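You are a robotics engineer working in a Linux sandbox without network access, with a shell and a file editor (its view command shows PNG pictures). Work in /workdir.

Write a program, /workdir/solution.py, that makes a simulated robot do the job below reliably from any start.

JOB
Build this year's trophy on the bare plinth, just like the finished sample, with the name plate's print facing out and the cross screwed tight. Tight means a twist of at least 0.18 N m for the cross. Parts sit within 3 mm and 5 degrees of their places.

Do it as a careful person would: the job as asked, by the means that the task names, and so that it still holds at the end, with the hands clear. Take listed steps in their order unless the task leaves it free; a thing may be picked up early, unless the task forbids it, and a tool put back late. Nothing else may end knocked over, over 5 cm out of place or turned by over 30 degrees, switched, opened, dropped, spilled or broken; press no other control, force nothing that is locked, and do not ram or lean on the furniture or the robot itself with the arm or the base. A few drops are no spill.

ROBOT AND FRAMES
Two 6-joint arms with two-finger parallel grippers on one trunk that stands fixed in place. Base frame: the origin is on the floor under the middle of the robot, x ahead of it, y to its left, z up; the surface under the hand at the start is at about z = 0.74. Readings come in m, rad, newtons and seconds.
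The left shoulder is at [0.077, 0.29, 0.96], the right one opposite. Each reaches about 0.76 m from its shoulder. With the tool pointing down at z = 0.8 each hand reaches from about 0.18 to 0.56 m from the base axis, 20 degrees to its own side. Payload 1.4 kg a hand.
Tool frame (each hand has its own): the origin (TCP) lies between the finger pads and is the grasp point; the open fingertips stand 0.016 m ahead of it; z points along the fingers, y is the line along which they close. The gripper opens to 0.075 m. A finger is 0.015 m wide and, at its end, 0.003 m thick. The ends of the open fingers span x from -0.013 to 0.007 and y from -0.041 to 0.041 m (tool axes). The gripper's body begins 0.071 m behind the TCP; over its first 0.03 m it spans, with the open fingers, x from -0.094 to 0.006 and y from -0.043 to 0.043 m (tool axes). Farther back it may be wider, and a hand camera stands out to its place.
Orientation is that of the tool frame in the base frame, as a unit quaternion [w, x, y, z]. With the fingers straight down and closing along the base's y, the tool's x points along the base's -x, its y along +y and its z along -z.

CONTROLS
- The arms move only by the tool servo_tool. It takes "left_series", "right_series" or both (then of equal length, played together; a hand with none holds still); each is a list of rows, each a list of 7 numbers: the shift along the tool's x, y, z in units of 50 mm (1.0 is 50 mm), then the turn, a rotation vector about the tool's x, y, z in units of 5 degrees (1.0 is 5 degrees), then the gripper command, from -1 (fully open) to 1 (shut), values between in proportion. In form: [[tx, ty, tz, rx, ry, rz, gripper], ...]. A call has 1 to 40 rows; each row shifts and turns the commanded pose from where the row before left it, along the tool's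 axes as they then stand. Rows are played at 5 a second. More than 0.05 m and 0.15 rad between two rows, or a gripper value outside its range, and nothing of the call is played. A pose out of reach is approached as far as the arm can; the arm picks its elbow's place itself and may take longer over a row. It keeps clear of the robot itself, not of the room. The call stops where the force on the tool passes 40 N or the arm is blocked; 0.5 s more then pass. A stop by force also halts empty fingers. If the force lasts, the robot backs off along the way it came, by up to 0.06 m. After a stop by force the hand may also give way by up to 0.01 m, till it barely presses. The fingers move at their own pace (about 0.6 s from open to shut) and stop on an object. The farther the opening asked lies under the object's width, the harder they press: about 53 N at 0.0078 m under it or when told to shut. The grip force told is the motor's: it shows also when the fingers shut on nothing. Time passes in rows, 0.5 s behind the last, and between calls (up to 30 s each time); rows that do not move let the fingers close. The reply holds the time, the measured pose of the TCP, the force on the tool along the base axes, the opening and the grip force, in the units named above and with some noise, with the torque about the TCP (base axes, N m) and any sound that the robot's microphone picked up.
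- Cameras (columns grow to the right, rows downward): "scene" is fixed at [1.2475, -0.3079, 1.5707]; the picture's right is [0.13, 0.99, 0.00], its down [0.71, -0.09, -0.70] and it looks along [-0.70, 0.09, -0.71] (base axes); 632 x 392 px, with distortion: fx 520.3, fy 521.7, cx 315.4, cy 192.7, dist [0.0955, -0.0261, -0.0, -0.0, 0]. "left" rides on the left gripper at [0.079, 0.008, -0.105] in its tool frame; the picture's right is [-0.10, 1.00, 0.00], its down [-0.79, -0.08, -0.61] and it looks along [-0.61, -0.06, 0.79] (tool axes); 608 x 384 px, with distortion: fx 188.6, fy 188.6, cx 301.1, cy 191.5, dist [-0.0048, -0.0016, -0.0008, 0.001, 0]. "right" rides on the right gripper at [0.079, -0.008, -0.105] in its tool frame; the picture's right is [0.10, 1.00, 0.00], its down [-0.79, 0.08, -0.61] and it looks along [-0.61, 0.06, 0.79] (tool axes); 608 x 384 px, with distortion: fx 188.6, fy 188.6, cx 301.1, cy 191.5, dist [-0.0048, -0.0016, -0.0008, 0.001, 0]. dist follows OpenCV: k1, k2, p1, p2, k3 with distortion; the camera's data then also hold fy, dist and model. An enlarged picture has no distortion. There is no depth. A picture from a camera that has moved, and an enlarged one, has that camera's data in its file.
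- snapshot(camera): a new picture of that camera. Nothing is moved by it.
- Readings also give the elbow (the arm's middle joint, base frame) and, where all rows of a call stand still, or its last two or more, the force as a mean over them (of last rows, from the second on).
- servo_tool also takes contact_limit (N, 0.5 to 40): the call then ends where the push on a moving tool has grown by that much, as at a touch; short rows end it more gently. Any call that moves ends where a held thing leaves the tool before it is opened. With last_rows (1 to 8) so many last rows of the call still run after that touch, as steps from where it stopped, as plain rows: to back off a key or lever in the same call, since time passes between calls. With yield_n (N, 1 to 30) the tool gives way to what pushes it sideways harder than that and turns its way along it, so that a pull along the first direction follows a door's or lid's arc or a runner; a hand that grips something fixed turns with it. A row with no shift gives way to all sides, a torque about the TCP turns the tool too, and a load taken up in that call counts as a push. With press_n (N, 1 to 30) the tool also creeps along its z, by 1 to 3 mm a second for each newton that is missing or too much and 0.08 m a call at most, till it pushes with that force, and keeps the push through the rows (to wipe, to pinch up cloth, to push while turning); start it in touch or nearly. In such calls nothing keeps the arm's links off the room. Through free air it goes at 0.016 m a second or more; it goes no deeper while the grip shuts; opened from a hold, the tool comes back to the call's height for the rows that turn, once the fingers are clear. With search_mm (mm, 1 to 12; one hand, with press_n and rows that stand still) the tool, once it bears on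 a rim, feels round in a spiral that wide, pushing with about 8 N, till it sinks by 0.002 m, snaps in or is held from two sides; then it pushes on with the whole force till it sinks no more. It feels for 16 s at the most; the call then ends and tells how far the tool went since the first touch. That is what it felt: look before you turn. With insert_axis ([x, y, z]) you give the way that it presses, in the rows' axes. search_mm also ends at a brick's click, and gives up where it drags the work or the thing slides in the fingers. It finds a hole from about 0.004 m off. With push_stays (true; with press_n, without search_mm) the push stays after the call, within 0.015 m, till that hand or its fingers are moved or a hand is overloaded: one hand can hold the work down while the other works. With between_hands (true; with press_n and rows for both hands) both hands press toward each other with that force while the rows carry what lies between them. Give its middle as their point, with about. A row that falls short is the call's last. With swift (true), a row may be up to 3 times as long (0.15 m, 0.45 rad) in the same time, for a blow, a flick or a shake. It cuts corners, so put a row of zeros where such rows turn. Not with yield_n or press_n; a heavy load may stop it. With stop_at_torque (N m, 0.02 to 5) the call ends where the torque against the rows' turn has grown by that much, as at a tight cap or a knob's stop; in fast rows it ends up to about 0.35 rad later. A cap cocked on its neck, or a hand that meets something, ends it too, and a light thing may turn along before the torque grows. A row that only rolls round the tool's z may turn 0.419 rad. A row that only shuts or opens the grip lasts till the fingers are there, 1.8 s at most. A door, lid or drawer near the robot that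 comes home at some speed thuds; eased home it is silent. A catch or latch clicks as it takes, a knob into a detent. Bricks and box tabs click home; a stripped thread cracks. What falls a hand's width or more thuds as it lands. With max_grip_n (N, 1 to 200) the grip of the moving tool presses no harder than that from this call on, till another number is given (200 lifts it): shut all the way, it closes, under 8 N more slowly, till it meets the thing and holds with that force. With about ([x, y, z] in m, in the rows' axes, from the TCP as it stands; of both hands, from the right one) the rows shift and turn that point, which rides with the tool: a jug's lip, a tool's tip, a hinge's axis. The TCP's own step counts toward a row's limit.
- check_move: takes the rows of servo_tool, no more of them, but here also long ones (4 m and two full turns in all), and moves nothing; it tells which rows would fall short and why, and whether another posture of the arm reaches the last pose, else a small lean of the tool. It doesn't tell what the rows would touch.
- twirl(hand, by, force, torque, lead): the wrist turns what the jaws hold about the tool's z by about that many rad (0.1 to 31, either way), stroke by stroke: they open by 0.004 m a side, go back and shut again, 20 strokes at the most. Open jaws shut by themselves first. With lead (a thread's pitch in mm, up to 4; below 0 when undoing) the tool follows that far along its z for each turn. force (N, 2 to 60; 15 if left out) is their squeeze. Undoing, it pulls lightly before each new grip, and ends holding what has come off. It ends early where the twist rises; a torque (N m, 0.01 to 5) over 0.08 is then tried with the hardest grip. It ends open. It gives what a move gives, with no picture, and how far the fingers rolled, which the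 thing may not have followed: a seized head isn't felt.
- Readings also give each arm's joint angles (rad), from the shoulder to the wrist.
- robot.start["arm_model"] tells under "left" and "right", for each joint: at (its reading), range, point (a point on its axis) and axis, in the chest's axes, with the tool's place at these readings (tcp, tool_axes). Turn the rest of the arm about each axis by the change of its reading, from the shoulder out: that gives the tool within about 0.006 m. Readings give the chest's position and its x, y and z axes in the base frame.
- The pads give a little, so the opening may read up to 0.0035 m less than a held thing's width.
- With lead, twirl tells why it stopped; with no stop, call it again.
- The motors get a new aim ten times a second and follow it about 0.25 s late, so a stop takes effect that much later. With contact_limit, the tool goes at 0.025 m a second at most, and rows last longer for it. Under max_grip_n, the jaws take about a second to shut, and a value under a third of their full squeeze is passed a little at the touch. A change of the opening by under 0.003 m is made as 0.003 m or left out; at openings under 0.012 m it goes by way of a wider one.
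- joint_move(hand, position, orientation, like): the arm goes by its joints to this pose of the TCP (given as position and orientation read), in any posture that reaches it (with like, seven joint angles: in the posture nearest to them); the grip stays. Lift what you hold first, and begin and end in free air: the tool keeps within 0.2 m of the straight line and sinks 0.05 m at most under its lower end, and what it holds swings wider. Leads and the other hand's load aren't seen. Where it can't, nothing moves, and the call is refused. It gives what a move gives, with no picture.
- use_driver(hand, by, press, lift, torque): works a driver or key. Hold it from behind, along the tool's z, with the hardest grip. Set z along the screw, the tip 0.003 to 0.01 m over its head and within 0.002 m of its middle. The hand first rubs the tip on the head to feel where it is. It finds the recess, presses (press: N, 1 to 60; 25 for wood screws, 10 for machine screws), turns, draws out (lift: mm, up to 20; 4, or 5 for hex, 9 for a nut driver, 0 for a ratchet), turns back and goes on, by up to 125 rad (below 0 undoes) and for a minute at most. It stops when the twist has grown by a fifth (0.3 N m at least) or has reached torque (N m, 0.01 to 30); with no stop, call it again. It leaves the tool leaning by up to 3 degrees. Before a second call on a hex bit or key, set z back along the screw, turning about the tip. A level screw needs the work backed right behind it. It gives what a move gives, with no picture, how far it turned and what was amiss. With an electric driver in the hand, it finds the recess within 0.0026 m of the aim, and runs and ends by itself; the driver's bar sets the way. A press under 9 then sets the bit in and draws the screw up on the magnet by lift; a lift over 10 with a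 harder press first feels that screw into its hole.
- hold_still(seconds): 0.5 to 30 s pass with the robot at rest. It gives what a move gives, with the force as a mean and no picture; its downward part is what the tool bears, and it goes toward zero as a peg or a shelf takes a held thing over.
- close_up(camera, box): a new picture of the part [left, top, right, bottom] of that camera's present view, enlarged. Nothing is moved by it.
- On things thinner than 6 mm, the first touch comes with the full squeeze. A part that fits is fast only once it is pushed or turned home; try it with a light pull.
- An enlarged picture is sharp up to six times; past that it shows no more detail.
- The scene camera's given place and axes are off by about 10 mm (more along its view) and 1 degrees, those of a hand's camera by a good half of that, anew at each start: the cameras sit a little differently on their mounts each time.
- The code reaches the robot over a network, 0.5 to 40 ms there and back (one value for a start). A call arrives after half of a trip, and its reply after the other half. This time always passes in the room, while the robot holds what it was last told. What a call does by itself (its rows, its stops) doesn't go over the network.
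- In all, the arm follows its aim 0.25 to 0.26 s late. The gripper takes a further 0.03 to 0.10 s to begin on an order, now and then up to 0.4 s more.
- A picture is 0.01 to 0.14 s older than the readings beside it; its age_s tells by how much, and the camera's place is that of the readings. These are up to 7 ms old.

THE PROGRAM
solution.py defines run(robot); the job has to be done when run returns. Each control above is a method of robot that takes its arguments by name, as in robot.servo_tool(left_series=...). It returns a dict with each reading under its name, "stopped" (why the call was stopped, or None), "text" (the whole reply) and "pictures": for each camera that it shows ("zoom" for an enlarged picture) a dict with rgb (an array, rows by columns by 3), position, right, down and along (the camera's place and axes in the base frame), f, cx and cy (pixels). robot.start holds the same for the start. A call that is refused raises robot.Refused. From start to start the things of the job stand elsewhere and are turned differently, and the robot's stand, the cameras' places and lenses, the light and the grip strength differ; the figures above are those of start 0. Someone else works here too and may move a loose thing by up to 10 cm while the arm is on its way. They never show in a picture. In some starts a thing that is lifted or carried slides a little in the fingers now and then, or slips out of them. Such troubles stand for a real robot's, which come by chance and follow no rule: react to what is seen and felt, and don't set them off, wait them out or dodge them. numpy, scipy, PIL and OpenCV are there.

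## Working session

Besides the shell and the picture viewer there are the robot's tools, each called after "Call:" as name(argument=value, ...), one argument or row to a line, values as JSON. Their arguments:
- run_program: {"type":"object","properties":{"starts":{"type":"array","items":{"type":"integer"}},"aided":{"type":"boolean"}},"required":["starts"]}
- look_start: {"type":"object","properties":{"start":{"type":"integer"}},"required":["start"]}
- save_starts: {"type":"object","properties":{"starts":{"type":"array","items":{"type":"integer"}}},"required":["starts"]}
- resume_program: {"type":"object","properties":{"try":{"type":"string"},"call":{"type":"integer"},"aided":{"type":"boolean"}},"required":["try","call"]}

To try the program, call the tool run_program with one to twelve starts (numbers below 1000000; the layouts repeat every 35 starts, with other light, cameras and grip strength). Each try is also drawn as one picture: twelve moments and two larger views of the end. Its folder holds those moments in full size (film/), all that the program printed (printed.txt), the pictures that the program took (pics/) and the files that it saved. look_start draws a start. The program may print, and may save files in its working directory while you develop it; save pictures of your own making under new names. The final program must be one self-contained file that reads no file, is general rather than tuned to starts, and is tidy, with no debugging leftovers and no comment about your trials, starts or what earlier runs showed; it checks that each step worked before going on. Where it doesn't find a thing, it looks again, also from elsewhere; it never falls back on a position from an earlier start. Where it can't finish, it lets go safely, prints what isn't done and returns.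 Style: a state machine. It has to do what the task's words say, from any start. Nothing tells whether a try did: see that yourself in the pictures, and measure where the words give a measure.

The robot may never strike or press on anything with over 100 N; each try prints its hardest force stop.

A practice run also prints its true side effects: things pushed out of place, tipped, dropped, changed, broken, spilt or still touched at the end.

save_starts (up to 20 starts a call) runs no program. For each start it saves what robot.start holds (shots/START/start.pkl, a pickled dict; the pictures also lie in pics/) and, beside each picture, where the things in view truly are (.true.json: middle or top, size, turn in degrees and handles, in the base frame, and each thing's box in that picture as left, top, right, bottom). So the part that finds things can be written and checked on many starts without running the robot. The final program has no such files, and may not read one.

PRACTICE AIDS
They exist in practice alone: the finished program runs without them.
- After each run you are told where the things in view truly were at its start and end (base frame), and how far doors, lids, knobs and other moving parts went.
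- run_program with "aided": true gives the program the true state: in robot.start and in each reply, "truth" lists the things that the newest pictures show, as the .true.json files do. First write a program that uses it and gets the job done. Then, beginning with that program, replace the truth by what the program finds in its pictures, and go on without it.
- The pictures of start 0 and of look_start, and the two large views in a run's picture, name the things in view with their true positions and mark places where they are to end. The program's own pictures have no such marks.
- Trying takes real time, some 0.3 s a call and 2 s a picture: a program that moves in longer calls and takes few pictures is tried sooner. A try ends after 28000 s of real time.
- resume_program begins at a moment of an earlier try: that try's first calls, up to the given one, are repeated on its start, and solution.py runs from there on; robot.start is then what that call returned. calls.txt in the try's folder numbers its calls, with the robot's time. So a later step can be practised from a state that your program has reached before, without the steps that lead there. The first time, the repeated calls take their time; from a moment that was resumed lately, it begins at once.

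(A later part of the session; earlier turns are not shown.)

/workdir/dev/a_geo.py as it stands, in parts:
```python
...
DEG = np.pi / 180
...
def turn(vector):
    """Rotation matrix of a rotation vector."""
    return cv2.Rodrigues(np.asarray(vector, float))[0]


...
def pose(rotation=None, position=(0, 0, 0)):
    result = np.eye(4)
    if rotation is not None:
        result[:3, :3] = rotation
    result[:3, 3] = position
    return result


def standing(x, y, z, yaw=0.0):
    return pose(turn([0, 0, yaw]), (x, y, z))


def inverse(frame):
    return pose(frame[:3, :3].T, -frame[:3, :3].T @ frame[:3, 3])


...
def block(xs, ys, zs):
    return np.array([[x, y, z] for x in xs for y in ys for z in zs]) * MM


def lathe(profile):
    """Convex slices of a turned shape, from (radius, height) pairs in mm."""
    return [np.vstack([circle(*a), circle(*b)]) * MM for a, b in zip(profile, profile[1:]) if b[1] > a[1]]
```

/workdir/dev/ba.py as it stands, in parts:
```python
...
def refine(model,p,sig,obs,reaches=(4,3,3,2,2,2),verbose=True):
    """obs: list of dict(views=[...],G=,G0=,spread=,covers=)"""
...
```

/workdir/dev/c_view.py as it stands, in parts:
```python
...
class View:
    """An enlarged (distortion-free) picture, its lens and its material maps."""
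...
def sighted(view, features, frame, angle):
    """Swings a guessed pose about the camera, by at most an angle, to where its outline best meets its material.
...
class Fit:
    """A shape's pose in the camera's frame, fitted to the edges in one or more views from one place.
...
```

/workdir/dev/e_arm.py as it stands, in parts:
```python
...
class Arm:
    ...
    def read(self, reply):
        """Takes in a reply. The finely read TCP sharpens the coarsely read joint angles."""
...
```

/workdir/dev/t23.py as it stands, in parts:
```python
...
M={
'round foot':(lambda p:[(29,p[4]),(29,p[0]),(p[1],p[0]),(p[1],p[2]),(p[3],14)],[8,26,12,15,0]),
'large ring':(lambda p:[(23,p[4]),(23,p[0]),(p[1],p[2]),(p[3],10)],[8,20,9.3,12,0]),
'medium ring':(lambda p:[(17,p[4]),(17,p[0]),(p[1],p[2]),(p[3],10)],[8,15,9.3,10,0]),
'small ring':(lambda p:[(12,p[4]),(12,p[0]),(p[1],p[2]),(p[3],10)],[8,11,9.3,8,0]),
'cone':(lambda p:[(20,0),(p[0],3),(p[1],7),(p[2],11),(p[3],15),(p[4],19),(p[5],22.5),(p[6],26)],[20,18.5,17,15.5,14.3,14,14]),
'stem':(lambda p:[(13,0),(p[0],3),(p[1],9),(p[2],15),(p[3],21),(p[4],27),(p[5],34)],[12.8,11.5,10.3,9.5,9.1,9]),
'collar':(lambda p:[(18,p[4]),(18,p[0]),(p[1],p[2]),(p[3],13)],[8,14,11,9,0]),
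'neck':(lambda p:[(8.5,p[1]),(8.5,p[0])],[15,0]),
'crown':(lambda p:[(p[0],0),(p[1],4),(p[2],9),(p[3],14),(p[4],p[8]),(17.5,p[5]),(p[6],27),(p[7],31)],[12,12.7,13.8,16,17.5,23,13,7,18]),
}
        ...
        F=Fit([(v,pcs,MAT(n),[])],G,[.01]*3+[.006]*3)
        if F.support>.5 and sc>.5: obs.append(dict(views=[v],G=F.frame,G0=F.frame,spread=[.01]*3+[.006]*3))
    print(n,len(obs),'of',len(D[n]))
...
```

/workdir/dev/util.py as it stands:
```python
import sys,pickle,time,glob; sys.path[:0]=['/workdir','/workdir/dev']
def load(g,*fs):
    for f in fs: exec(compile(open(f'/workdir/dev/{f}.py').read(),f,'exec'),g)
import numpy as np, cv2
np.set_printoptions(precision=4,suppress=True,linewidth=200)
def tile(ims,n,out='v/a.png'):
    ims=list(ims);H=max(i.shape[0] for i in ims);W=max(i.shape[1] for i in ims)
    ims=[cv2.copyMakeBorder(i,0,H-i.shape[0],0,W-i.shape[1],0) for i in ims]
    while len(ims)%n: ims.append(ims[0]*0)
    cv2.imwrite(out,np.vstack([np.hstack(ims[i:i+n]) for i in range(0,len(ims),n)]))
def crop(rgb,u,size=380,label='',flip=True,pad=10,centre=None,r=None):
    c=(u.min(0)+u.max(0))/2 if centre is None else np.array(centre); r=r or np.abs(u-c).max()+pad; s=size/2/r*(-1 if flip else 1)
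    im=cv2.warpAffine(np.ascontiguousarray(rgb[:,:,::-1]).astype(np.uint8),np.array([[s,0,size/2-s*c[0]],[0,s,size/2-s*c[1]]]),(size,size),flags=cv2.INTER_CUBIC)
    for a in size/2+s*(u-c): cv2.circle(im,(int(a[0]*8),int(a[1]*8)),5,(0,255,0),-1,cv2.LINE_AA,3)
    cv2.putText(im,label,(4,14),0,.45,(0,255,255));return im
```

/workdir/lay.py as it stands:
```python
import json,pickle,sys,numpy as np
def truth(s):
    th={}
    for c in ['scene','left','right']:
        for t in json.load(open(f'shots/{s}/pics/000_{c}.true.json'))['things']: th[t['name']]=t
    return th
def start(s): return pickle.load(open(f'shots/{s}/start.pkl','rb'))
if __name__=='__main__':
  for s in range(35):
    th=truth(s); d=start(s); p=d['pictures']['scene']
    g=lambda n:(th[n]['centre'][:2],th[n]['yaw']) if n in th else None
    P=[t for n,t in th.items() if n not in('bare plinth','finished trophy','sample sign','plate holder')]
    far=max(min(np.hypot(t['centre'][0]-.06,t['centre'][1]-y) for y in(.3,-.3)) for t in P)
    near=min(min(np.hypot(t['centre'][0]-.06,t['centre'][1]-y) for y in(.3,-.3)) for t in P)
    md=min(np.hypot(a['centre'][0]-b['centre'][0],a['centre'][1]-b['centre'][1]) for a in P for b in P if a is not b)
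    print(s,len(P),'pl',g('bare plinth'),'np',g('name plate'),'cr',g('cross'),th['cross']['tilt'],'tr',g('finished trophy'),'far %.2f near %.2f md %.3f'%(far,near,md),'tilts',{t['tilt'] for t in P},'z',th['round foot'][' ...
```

View /workdir/v/a.png

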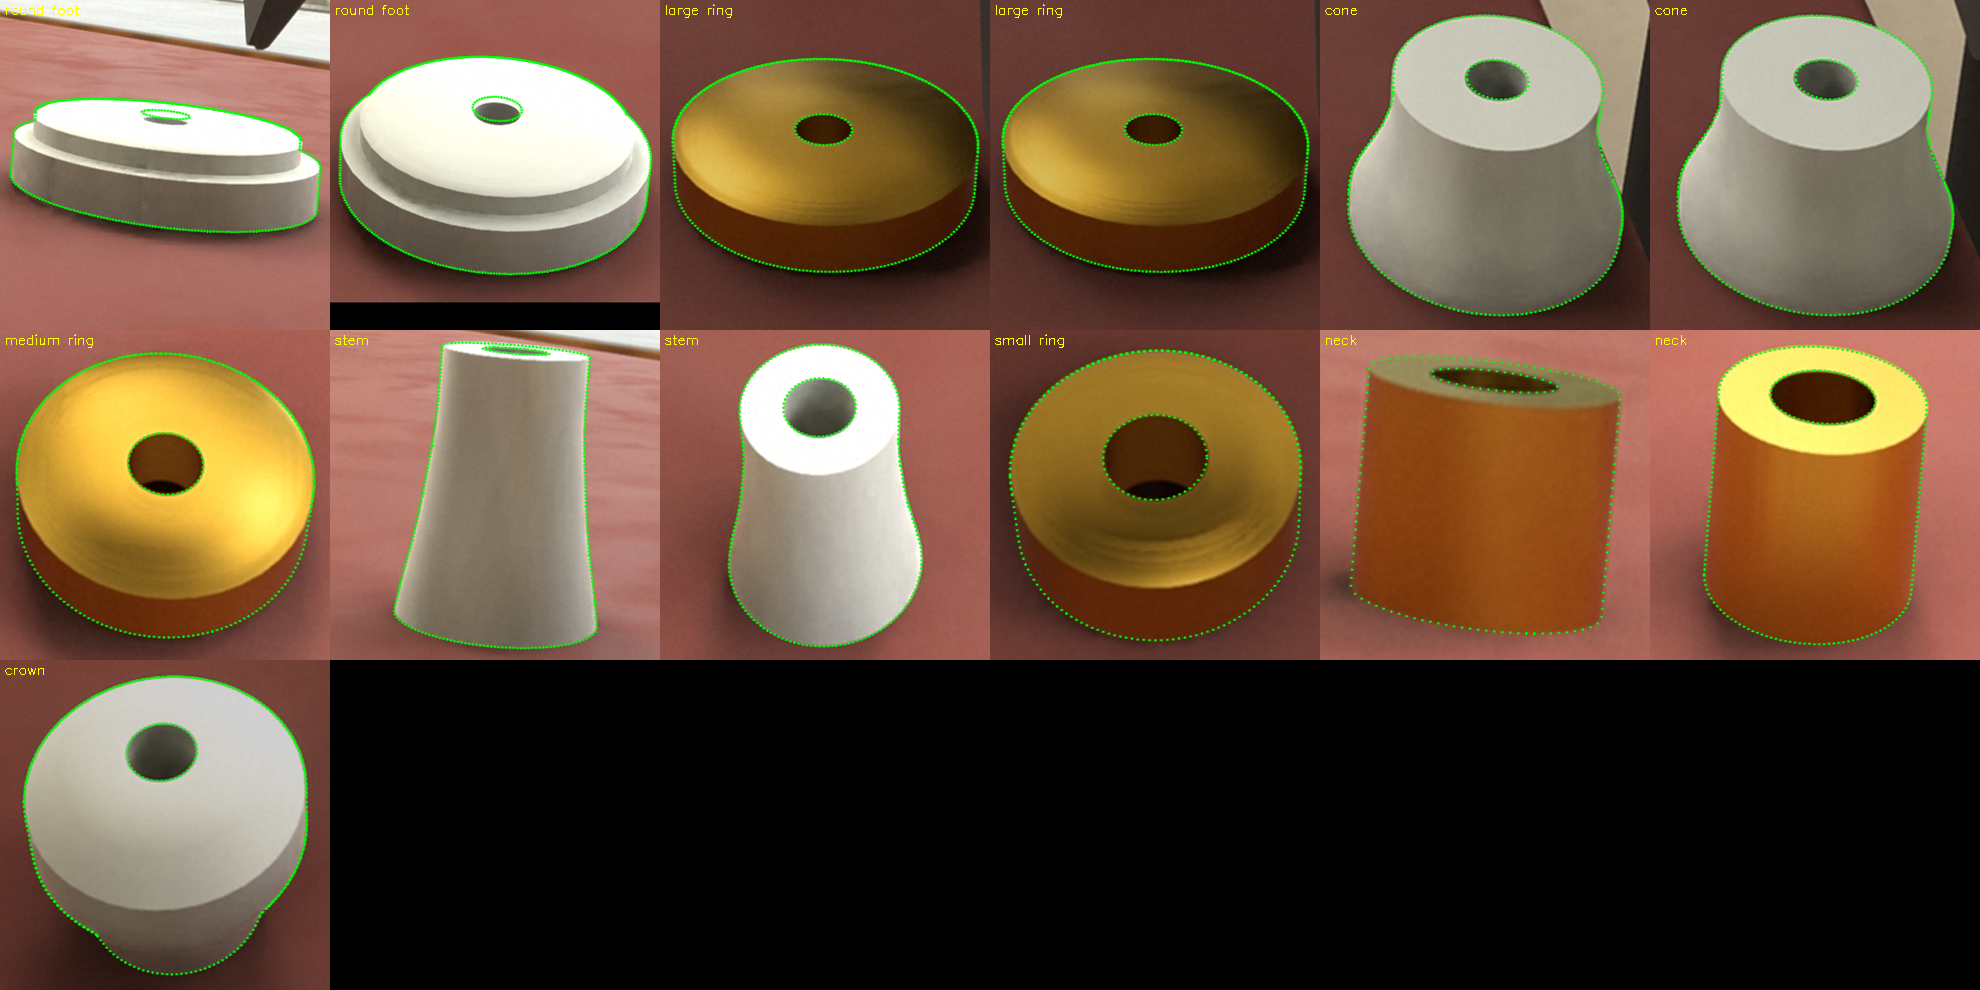

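```bash
cd /workdir; python3 - <<'E'
s=open('dev/t23.py').read()
s=s.replace("[(29,p[4]),(29,p[0]),(p[1],p[0]),(p[1],p[2]),(p[3],14)],[8,26,12,15,0])","[(29,p[2]),(29,p[0]),(p[1],p[0]),(p[1],14)],[9.5,25.1,1.5])")
s=s.replace("[8,20,9.3,12,0]","[9,21,9.9,12,1]").replace("[8,15,9.3,10,0]","[9,15.5,9.9,10,1]").replace("[8,11,9.3,8,0]","[9,11,9.9,8,1]").replace("[8,14,11,9,0]","[9,14,11.5,9,1.5]").replace("[12,12.7,13.8,16,17.5,23,13,7,18]","[11.6,12.7,13.8,16.5,17.5,23.7,13,7,16]")
s=s.replace("G,.08)","G,.25)").replace("sc>.5","sc>.25")
open('dev/t23.py','w').write(s)
E
python3 dev/t23.py; cp v/a.png v/b.png
cat > dev/t24.py <<'E'
from util import *
ims=[]
for r in sorted(glob.glob('runs/015*')):
    S,T,st,W,cal=pickle.load(open(r+'/shots.pkl','rb'))
    for s in S:
        n=s['tag'][0]
        if n==sys.argv[1]: ims.append(cv2.resize(np.ascontiguousarray(s['pic']['rgb'][::-1,::-1,::-1]),None,fx=.8,fy=.8,interpolation=cv2.INTER_AREA))
print(len(ims));tile(ims[:12],4)
E
python3 dev/t24.py cross
```

```text
round foot 6 of 6
  sd [0.06 0.11 0.06 0.03] sup [0.96 0.95 0.93 0.96 0.94 0.99]
    [(29.0, 0.97), (29.0, 9.05), (24.14, 9.05), (24.14, 14.0)] hole 4.29
large ring 7 of 9
  sd [0.05 0.29 0.18 1.5  0.05 0.02] sup [0.99 0.99 0.98 0.97 0.97 0.97 0.97]
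    [(23.0, 1.09), (23.0, 8.85), (21.81, 9.66), (12.0, 10.0)] hole 4.29
cone 9 of 9
  sd [0.02 0.04 0.05 0.04 0.06 0.03 0.03 0.02] sup [0.94 0.99 0.87 1.   1.   1.   0.99 1.   1.  ]
    [(20, 0), (20.03, 3.0), (18.31, 7.0), (16.56, 11.0), (15.39, 15.0), (14.47, 19.0), (14.54, 22.5), (14.54, 26.0)] hole 4.31
medium ring 5 of 6
  sd [0.07 0.28 0.14 1.5  0.06 0.03] sup [0.64 0.84 0.97 0.6  0.98]
    [(17.0, 1.12), (17.0, 8.74), (15.79, 9.5), (10.0, 10.0)] hole 4.25
stem 5 of 7
  sd [0.04 0.04 0.03 0.04 0.05 0.04 0.04] sup [0.7  0.67 0.95 1.   0.99]
    [(13, 0), (12.54, 3.0), (11.4, 9.0), (10.53, 15.0), (9.86, 21.0), (9.51, 27.0), (9.62, 34.0)] hole 4.33
small ring 6 of 6
  sd [0.04 0.16 0.09 1.5  0.04 0.03] sup [0.63 0.98 0.98 0.79 0.98 0.96]
    [(12.0, 0.98), (12.0, 8.87), (10.85, 9.68), (8.0, 10.0)] hole 4.28
collar 3 of 6
  sd [0.09 0.51 0.25 0.29 0.07 0.04] sup [0.82 0.66 1.  ]
    [(18.0, 2.49), (18.0, 10.03), (14.59, 12.03), (11.97, 13.0)] hole 4.26
neck 6 of 6
  sd [1.03 1.03 0.03] sup [1.   0.98 0.97 0.93 0.99 0.98]
    [(8.5, -0.05), (8.5, 15.03)] hole 4.29
crown 5 of 6
  sd [0.05 0.05 0.06 0.05 0.04 0.06 0.06 0.11 0.09 0.04] sup [0.83 0.73 0.87 0.89 1.  ]
    [(11.57, 0.0), (12.57, 4.0), (13.98, 9.0), (16.55, 14.0), (17.51, 16.0), (17.5, 23.94), (14.54, 27.0), (8.03, 31.0)] hole 4.27
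12
```

View /workdir/v/b.png

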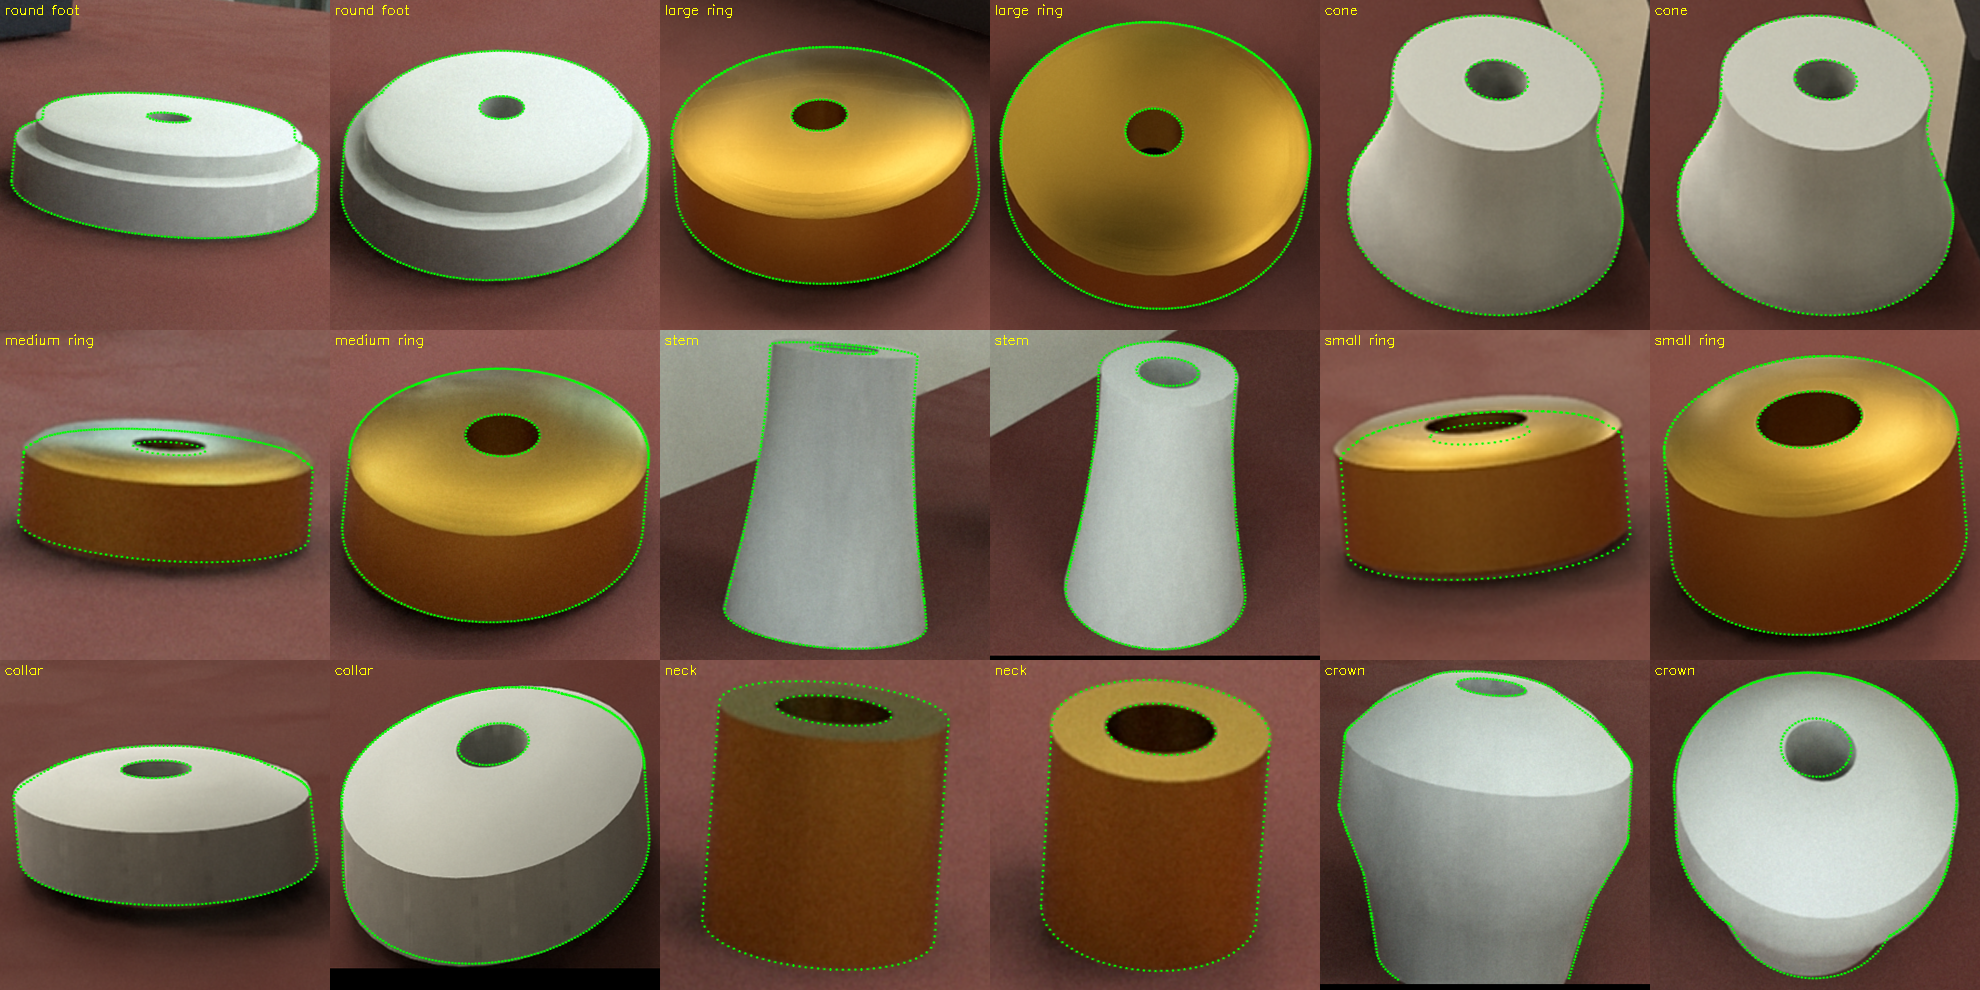

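View /workdir/v/a.png

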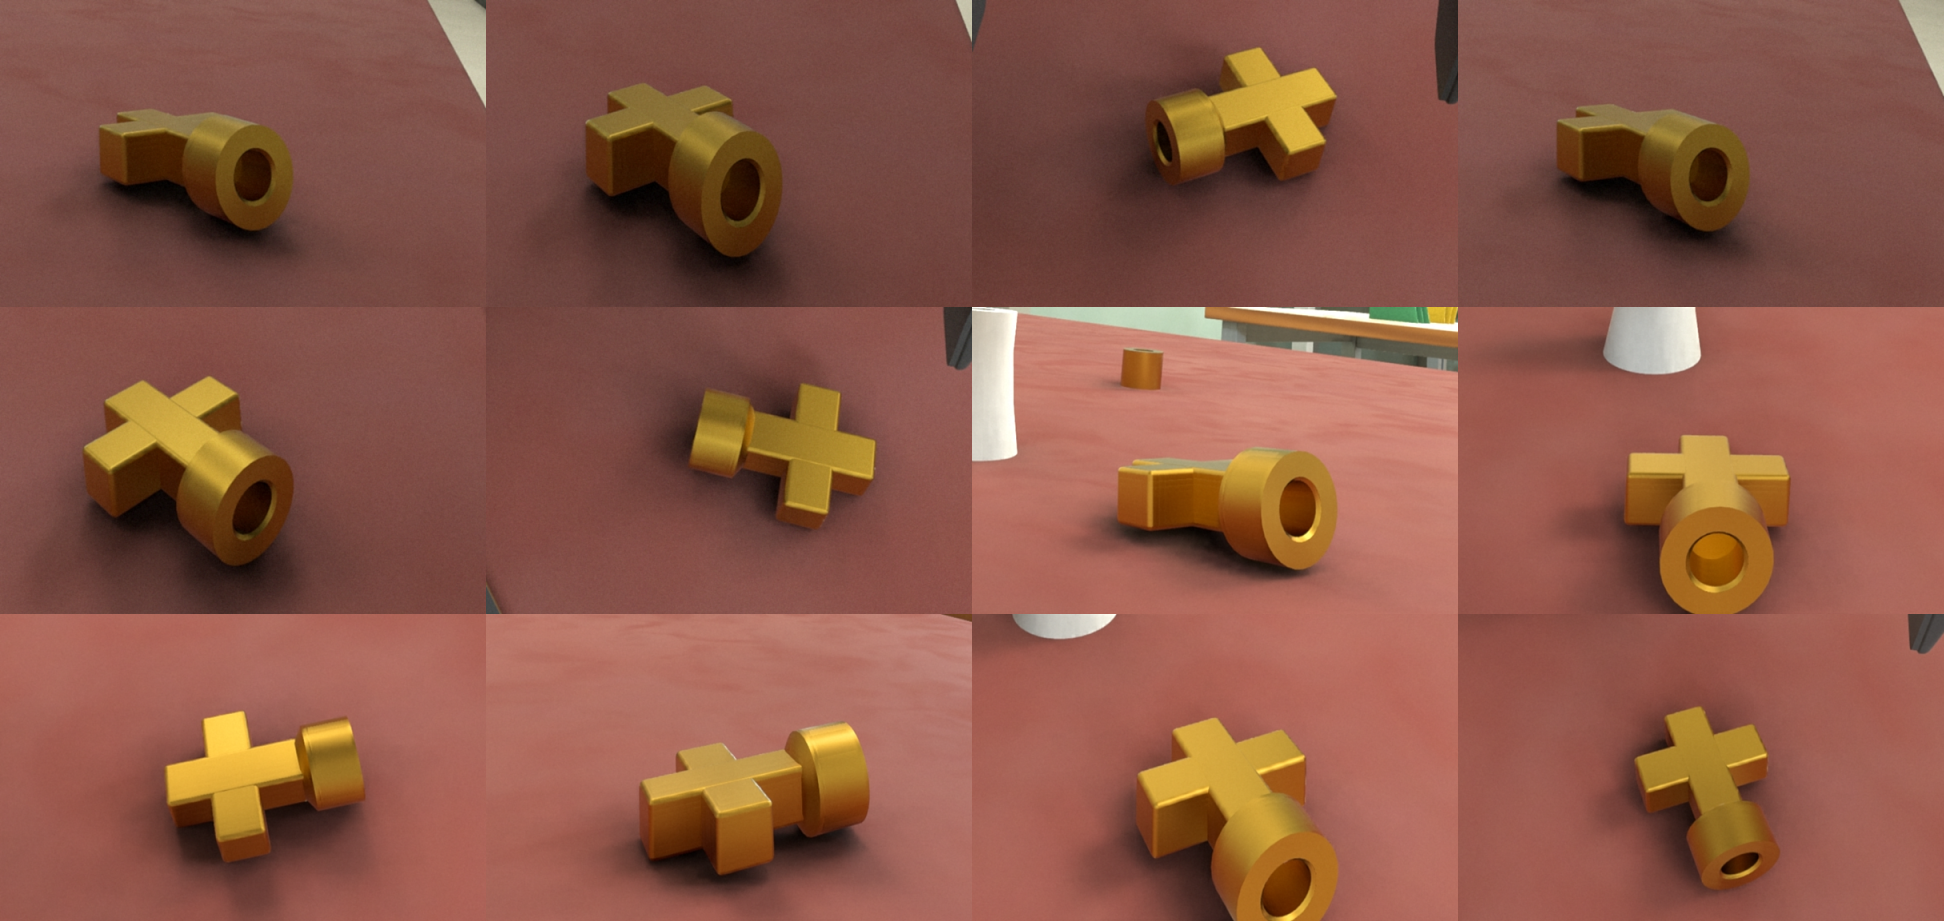

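```bash
cd /workdir; python3 - <<'E'
s=open('dev/t23.py').read()
s=s.replace("[(29,p[2]),(29,p[0]),(p[1],p[0]),(p[1],14)],[9.5,25.1,1.5])","[(29,p[2]),(29,p[0]),(p[1],p[0]),(p[1],p[3]),(p[4],14)],[9,25,1,13,23.5])")
s=s.replace("[(18,p[4]),(18,p[0]),(p[1],p[2]),(p[3],13)],[9,14,11.5,9,1.5]","[(18,p[2]),(18,p[0]),(p[1],13)],[9,9,1.5]")
s=s.replace("if F.support>.5","if F.support>.45")
open('dev/t23.py','w').write(s)
E
python3 dev/t23.py "round foot" collar
cat > dev/t25.py <<'E'
from util import *
load(globals(),'a_geo','b_shapes','c_view','d_body','e_arm','f_find','ba')
def bev(xs,ys,zs,b): return np.vstack([block(xs,(ys[0]+b,ys[1]-b),(zs[0]+b,zs[1]-b)),block((xs[0]+b,xs[1]-b),ys,(zs[0]+b,zs[1]-b)),block((xs[0]+b,xs[1]-b),(ys[0]+b,ys[1]-b),zs)])
def cross(p): return lathe([(9,0),(9,p[0]),(p[1],p[2])])+[bev((-p[3],p[3]),(-p[4],p[4]),(8,p[5]),p[6]),bev((-p[7],p[7]),(-p[10],p[10]),(p[8],p[9]),p[6])]
p0=[9,7,11,4.5,5,40,.5,15,23,32,5]
obs=[];ims=[]
for r in sorted(glob.glob('runs/015*')):
    S,T,st,W,cal=pickle.load(open(r+'/shots.pkl','rb'))
    for s in S:
        if s['tag'][0]!='cross': continue
        t=T['cross'];v=View(s['pic']);best=[]
        for k in range(4):
            F=standing(*t['centre'][:2],W[2,3]-.03+.008,t['yaw']*DEG+k*np.pi/2)@pose(turn([98*DEG,0,0]))@pose(None,(0,0,-.02))
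            best.append(sighted(v,[(cross(p0),'brass')],inverse(s['camera'])@F,.25)+(k,))
        sc,G,k=max(best,key=lambda b:b[0]);f=Fit([(v,cross(p0),'brass',[])],G,[.01]*3+[.05]*3)
        R=(s['camera']@f.frame);print(k,round(sc,2),round(f.support,2),'tilt %.1f roll %.1f'%(np.arccos(R[2,2])/DEG,np.arcsin(R[2,0])/DEG))
        if f.support>.5: obs.append(dict(views=[v],G=f.frame,G0=f.frame,spread=[.01]*3+[.05]*3,cam=s['camera']))
p=refine(lambda p:[(cross(p),[])],p0,1.5,obs,(5,4,4,3,3,2,2,2))
for o in obs: R=o['cam']@o['G'];print('tilt %.1f roll %.1f'%(np.arccos(R[2,2])/DEG,np.arcsin(R[2,0])/DEG),end='; ')
tile([crop(o['views'][0].rgb,np.vstack([u for _,u,_ in o['px']]),330) for o in obs[:12]],6,'v/b.png')
E
python3 dev/t25.py; python3 dev/t24.py "name plate"
```

```text
round foot 6 of 6
  sd [0.06 0.08 0.06 0.09 0.12 0.03] sup [0.98 0.99 0.99 1.   0.99 0.99]
    [(29.0, 0.97), (29.0, 9.04), (25.48, 9.04), (25.48, 13.03), (24.01, 14.0)] hole 4.29
collar 3 of 6
  sd [0.14 0.46 0.14 0.06] sup [0.64 0.67 0.97]
    [(18.0, 2.34), (18.0, 9.94), (10.37, 13.0)] hole 4.3
0 0.55 0.48 tilt 98.7 roll -0.5
0 0.58 0.6 tilt 98.4 roll -2.0
0 0.68 0.48 tilt 94.6 roll 2.5
0 0.53 0.49 tilt 98.8 roll -0.5
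0 0.69 0.43 tilt 94.8 roll 0.5
0 0.76 0.55 tilt 96.1 roll 0.3
0 0.75 0.57 tilt 100.0 roll 1.8
0 0.73 0.83 tilt 98.6 roll -0.4
0 0.76 0.48 tilt 99.8 roll 1.4
0 0.66 0.6 tilt 97.7 roll -0.7
0 0.65 0.62 tilt 100.2 roll -1.8
0 0.81 0.52 tilt 100.7 roll -1.6
5 [ 9.58  7.   10.81  4.54  4.99 39.69  0.4  14.94 22.66 31.76  4.95] med 0.784
4 [ 9.83  6.96 10.66  4.57  5.   39.51  0.38 14.93 22.48 31.66  4.93] med 0.573
4 [10.    6.99 10.57  4.58  4.99 39.33  0.33 14.92 22.31 31.56  4.9 ] med 0.511
3 [10.08  6.99 10.52  4.59  4.97 39.18  0.31 14.91 22.17 31.49  4.88] med 0.500
3 [10.13  7.   10.49  4.61  4.93 39.05  0.27 14.9  22.03 31.42  4.85] med 0.473
2 [10.14  6.96 10.49  4.62  4.91 38.96  0.26 14.89 21.9  31.38  4.83] med 0.437
2 [10.14  6.99 10.5   4.64  4.9  38.9   0.27 14.89 21.81 31.34  4.82] med 0.383
2 [10.14  7.01 10.53  4.66  4.9  38.85  0.28 14.89 21.74 31.31  4.82] med 0.349
  sd [0.09 1.4  0.31 0.07 0.07 0.17 0.11 0.05 0.13 0.13 0.05] sup [0.84 0.59 0.78 0.84 0.8  0.84 0.89]
tilt 98.1 roll -1.9; tilt 95.4 roll 0.5; tilt 99.8 roll 2.3; tilt 97.5 roll -0.0; tilt 97.7 roll -0.4; tilt 98.1 roll -0.6; tilt 98.3 roll 0.1; 12
```

View /workdir/v/b.png

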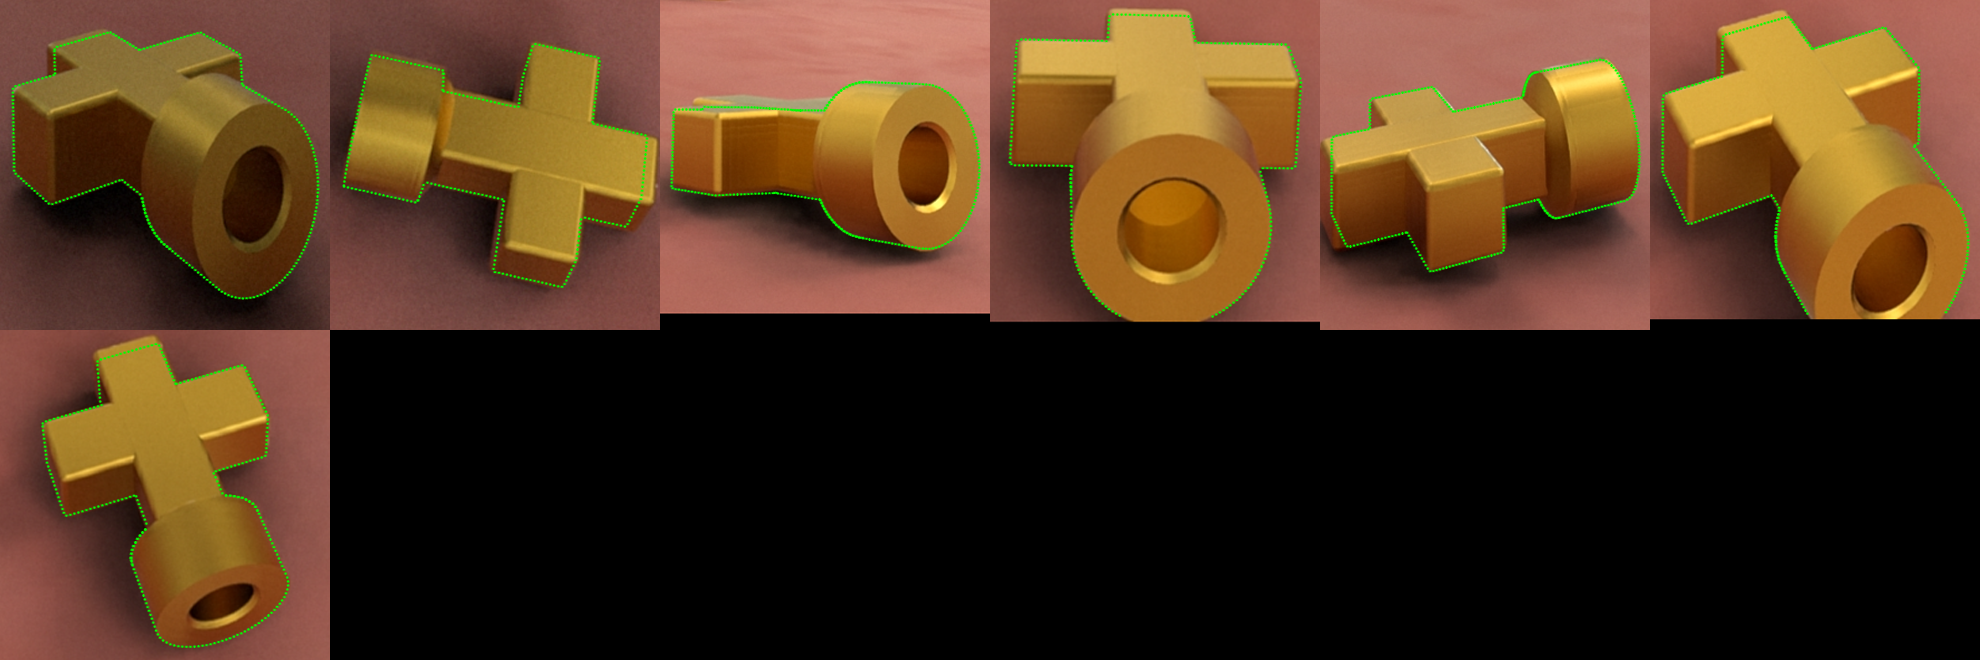

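View /workdir/v/a.png

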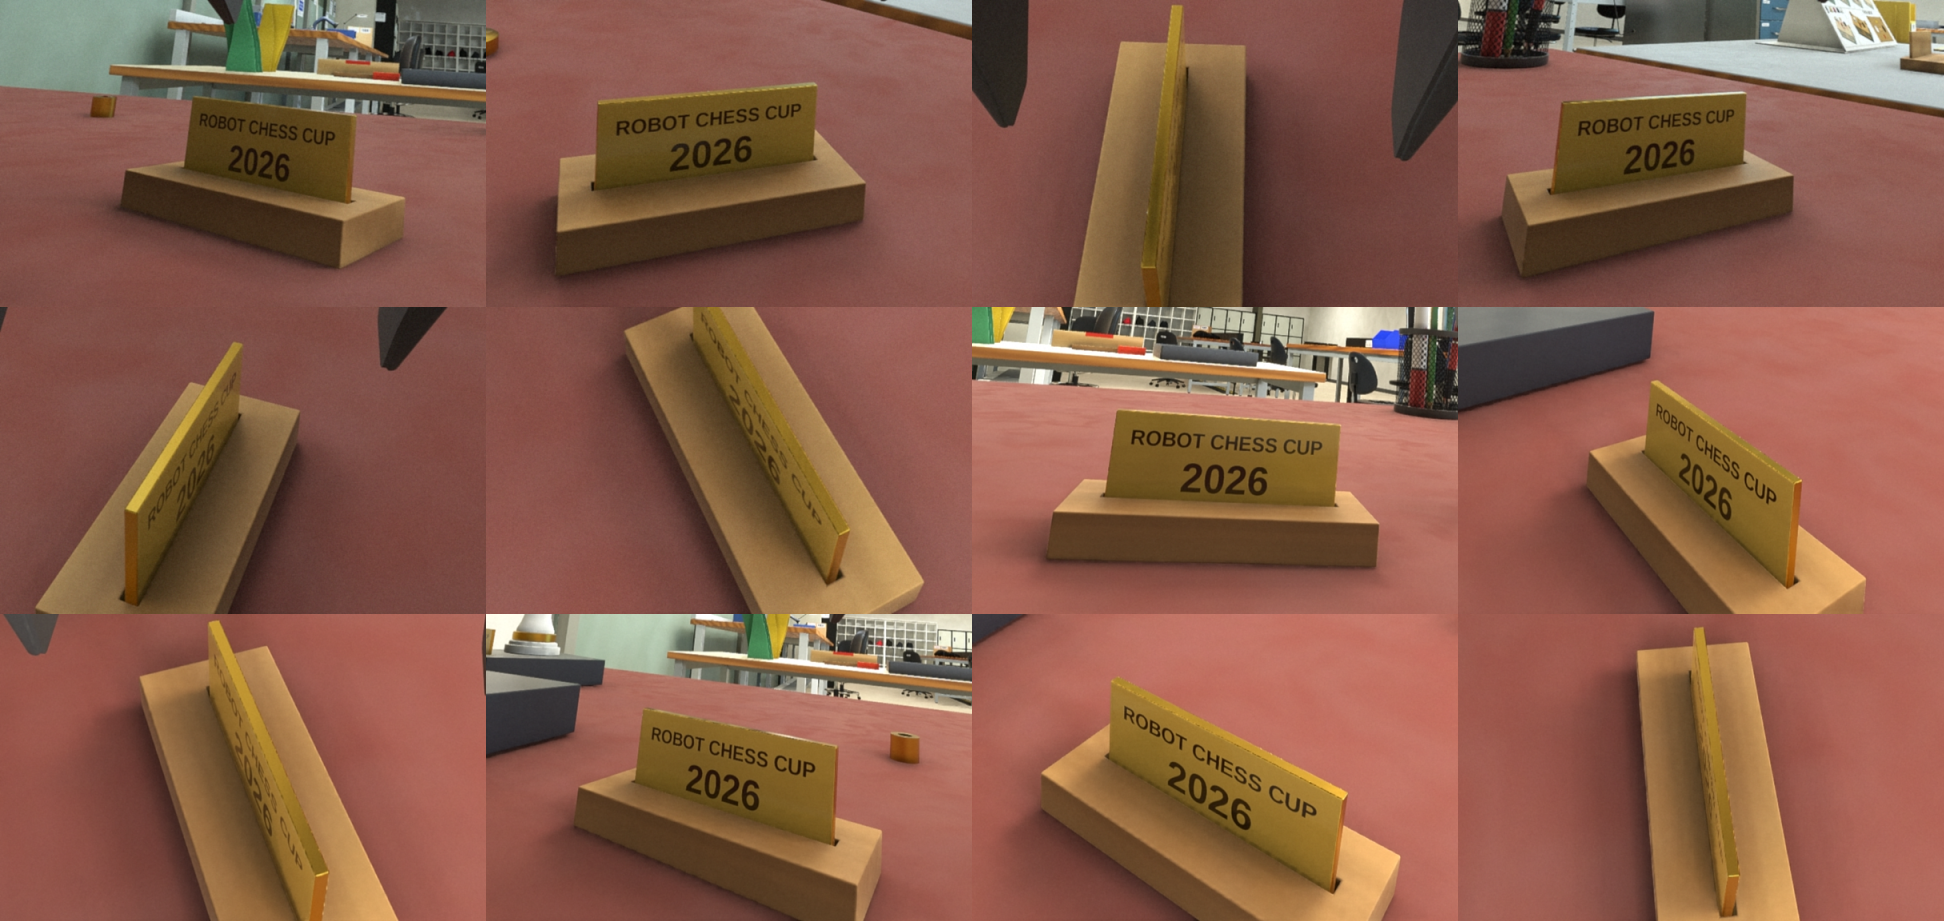

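```bash
cd /workdir; sed -i 's/^p0=.*/p0=[9.5,7,11,4.7,4.8,40,.5,15,21,30.5,4.8]/; s/f.support>.5/f.support>.4/; s/(5,4,4,3,3,2,2,2))/(8,8,6,6,5,4,4,3,3,2,2,2))/' dev/t25.py; python3 dev/t25.py | tail -8;  sed -i "s/\[9,9,1.5\]/[8.5,8,1]/; s/(5,4,4,3,3,2,2,2)/(8,8,8,6,6,5,4,4,3,3,2,2,2)/; s/obs\[:2\]/obs[:3]/" dev/t23.py;  python3 dev/t23.py collar
```

```text
4 [10.05  6.96 11.33  4.8   4.88 39.78  0.39 14.82 21.06 30.81  4.8 ] med 0.234
3 [10.05  6.85 11.4   4.81  4.89 39.79  0.4  14.82 21.05 30.81  4.8 ] med 0.229
3 [10.06  6.83 11.41  4.81  4.9  39.8   0.42 14.83 21.05 30.82  4.81] med 0.217
2 [10.06  6.8  11.44  4.82  4.9  39.81  0.43 14.83 21.04 30.83  4.82] med 0.212
2 [10.06  6.92 11.38  4.83  4.91 39.82  0.44 14.84 21.04 30.84  4.82] med 0.203
2 [10.06  6.79 11.46  4.83  4.91 39.83  0.45 14.84 21.04 30.84  4.82] med 0.201
  sd [0.06 0.76 0.47 0.04 0.04 0.1  0.06 0.04 0.07 0.08 0.03] sup [0.98 0.99 0.97 0.98 0.98 0.93 0.82 0.91 0.84 0.97 0.98 0.96]
tilt 97.7 roll -1.4; tilt 97.8 roll -1.6; tilt 97.9 roll -0.9; tilt 97.7 roll -1.4; tilt 97.6 roll -1.2; tilt 97.1 roll -1.1; tilt 99.5 roll 3.3; tilt 96.9 roll 0.1; tilt 98.3 roll 0.4; tilt 98.4 roll -0.2; tilt 97.1 roll 0.1; tilt 97.0 roll 0.4; collar 3 of 6
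  sd [0.08 0.39 0.1  0.11] sup [0.75 0.86 0.87]
    [(18.0, 0.82), (18.0, 8.77), (7.63, 13.0)] hole 4.96
```

```bash
cd /workdir; python3 - <<'E'
import cv2,numpy as np
a=cv2.imread('v/a.png');b=cv2.imread('v/b.png');cv2.imwrite('v/c.png',np.vstack([b,a]))
E
```

```text
(no output)
```

View /workdir/v/c.png

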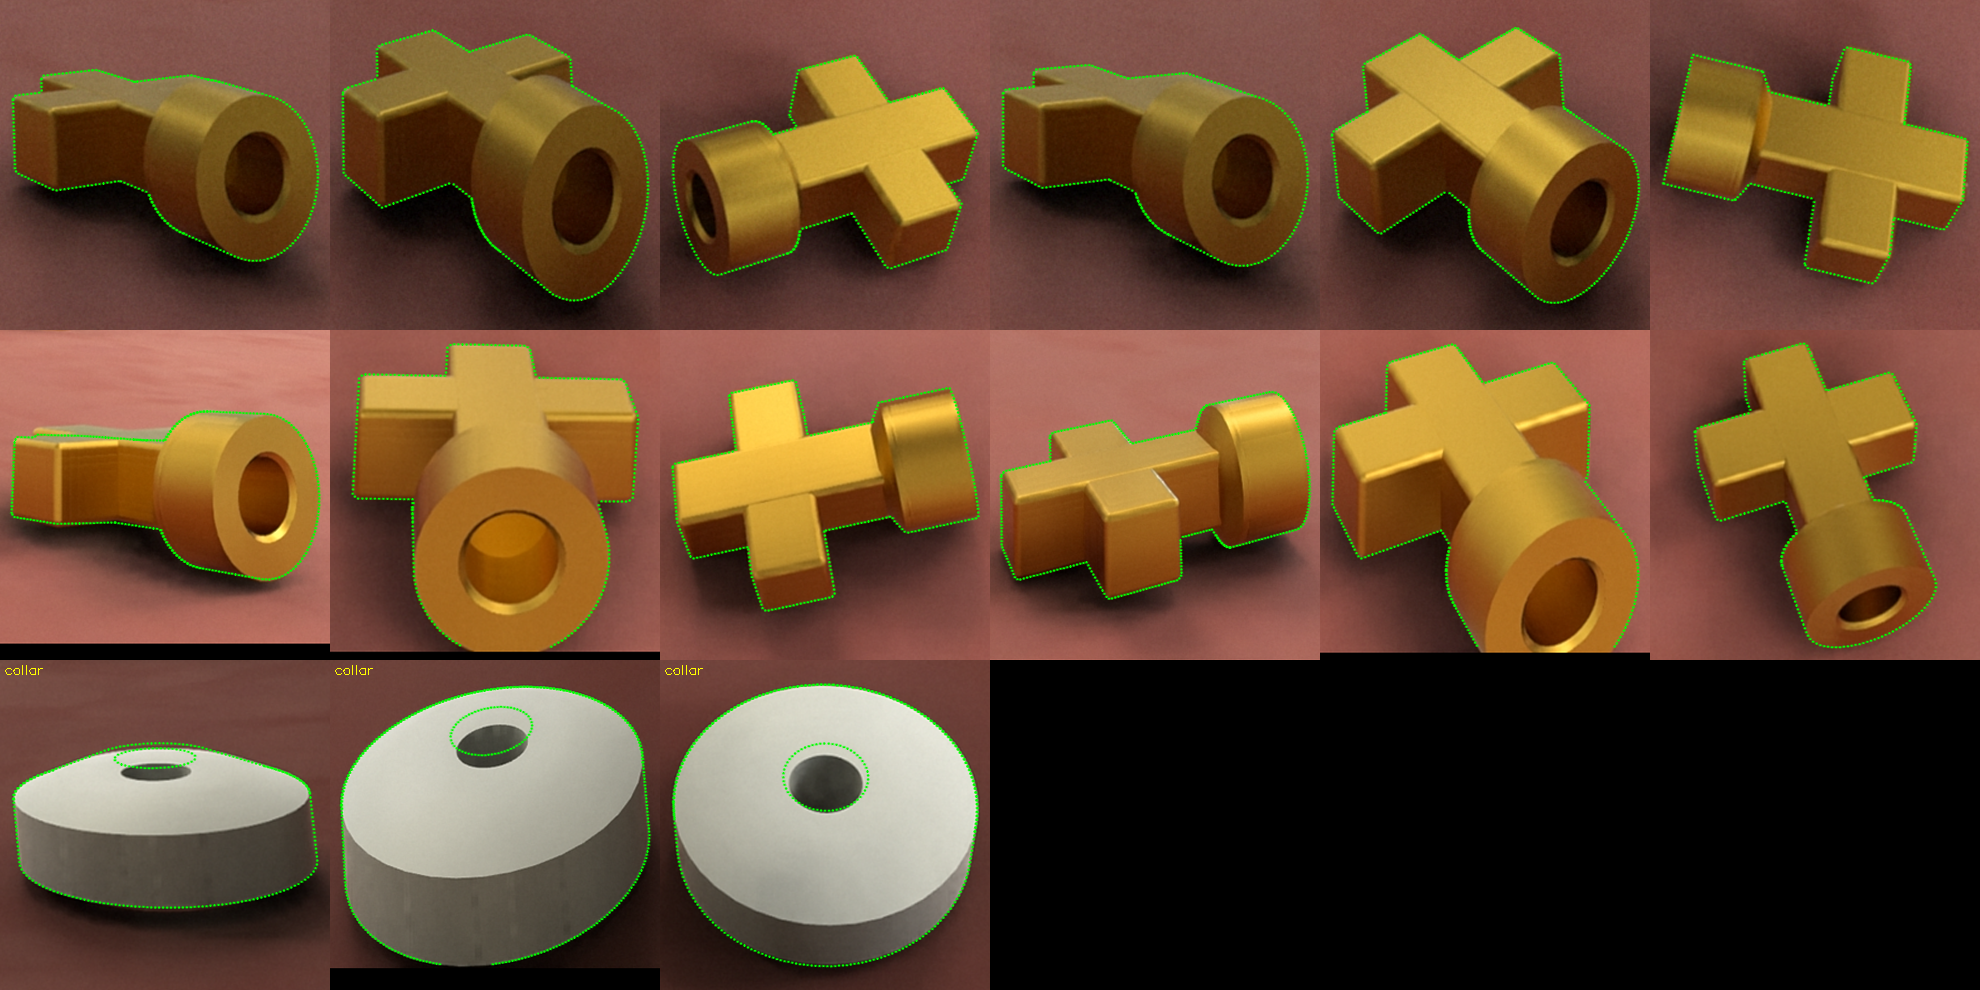

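```bash
cd /workdir; cat > dev/t26.py <<'E'
from util import *
import lay,json
ims=[];rel=[]
for s in range(35):
    th=lay.truth(s);p=np.array(th['bare plinth']['centre'][:2])
    for n,t in th.items(): rel.append((n,*(t['centre'][:2]-p),*t['centre'][:2]))
    best=None
    for c in('scene','left','right'):
        for t in json.load(open(f'shots/{s}/pics/000_{c}.true.json'))['things']:
            if t['name']=='finished trophy' and 'box' in t:
                b=t['box'];a=(b[2]-b[0])*(b[3]-b[1])
                if best is None or a>best[0]: best=(a,c,b)
    if best:
        _,c,b=best;im=cv2.imread(f'shots/{s}/pics/000_{c}.png')[:,:,::-1]
        ims.append(crop(im,np.zeros((0,2)),200,'%d'%s,c!='scene',centre=((b[0]+b[2])/2,(b[1]+b[3])/2),r=max(b[2]-b[0],b[3]-b[1])/2))
tile(ims,9)
for n in sorted({r[0] for r in rel}):
    a=np.array([r[1:] for r in rel if r[0]==n]);print('%-16s'%n,len(a),a.min(0),a.max(0))
E
python3 dev/t26.py; python3 dev/t24.py tip >/dev/null; cp v/a.png v/b.png; python3 dev/t26.py >/dev/null
```

```text
Traceback (most recent call last):
  File "/workdir/dev/t26.py", line 5, in <module>
    th=lay.truth(s);p=np.array(th['bare plinth']['centre'][:2])
                               ~~^^^^^^^^^^^^^^^
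KeyError: 'bare plinth'
Traceback (most recent call last):
  File "/workdir/dev/t26.py", line 5, in <module>
    th=lay.truth(s);p=np.array(th['bare plinth']['centre'][:2])
                               ~~^^^^^^^^^^^^^^^
KeyError: 'bare plinth'
```

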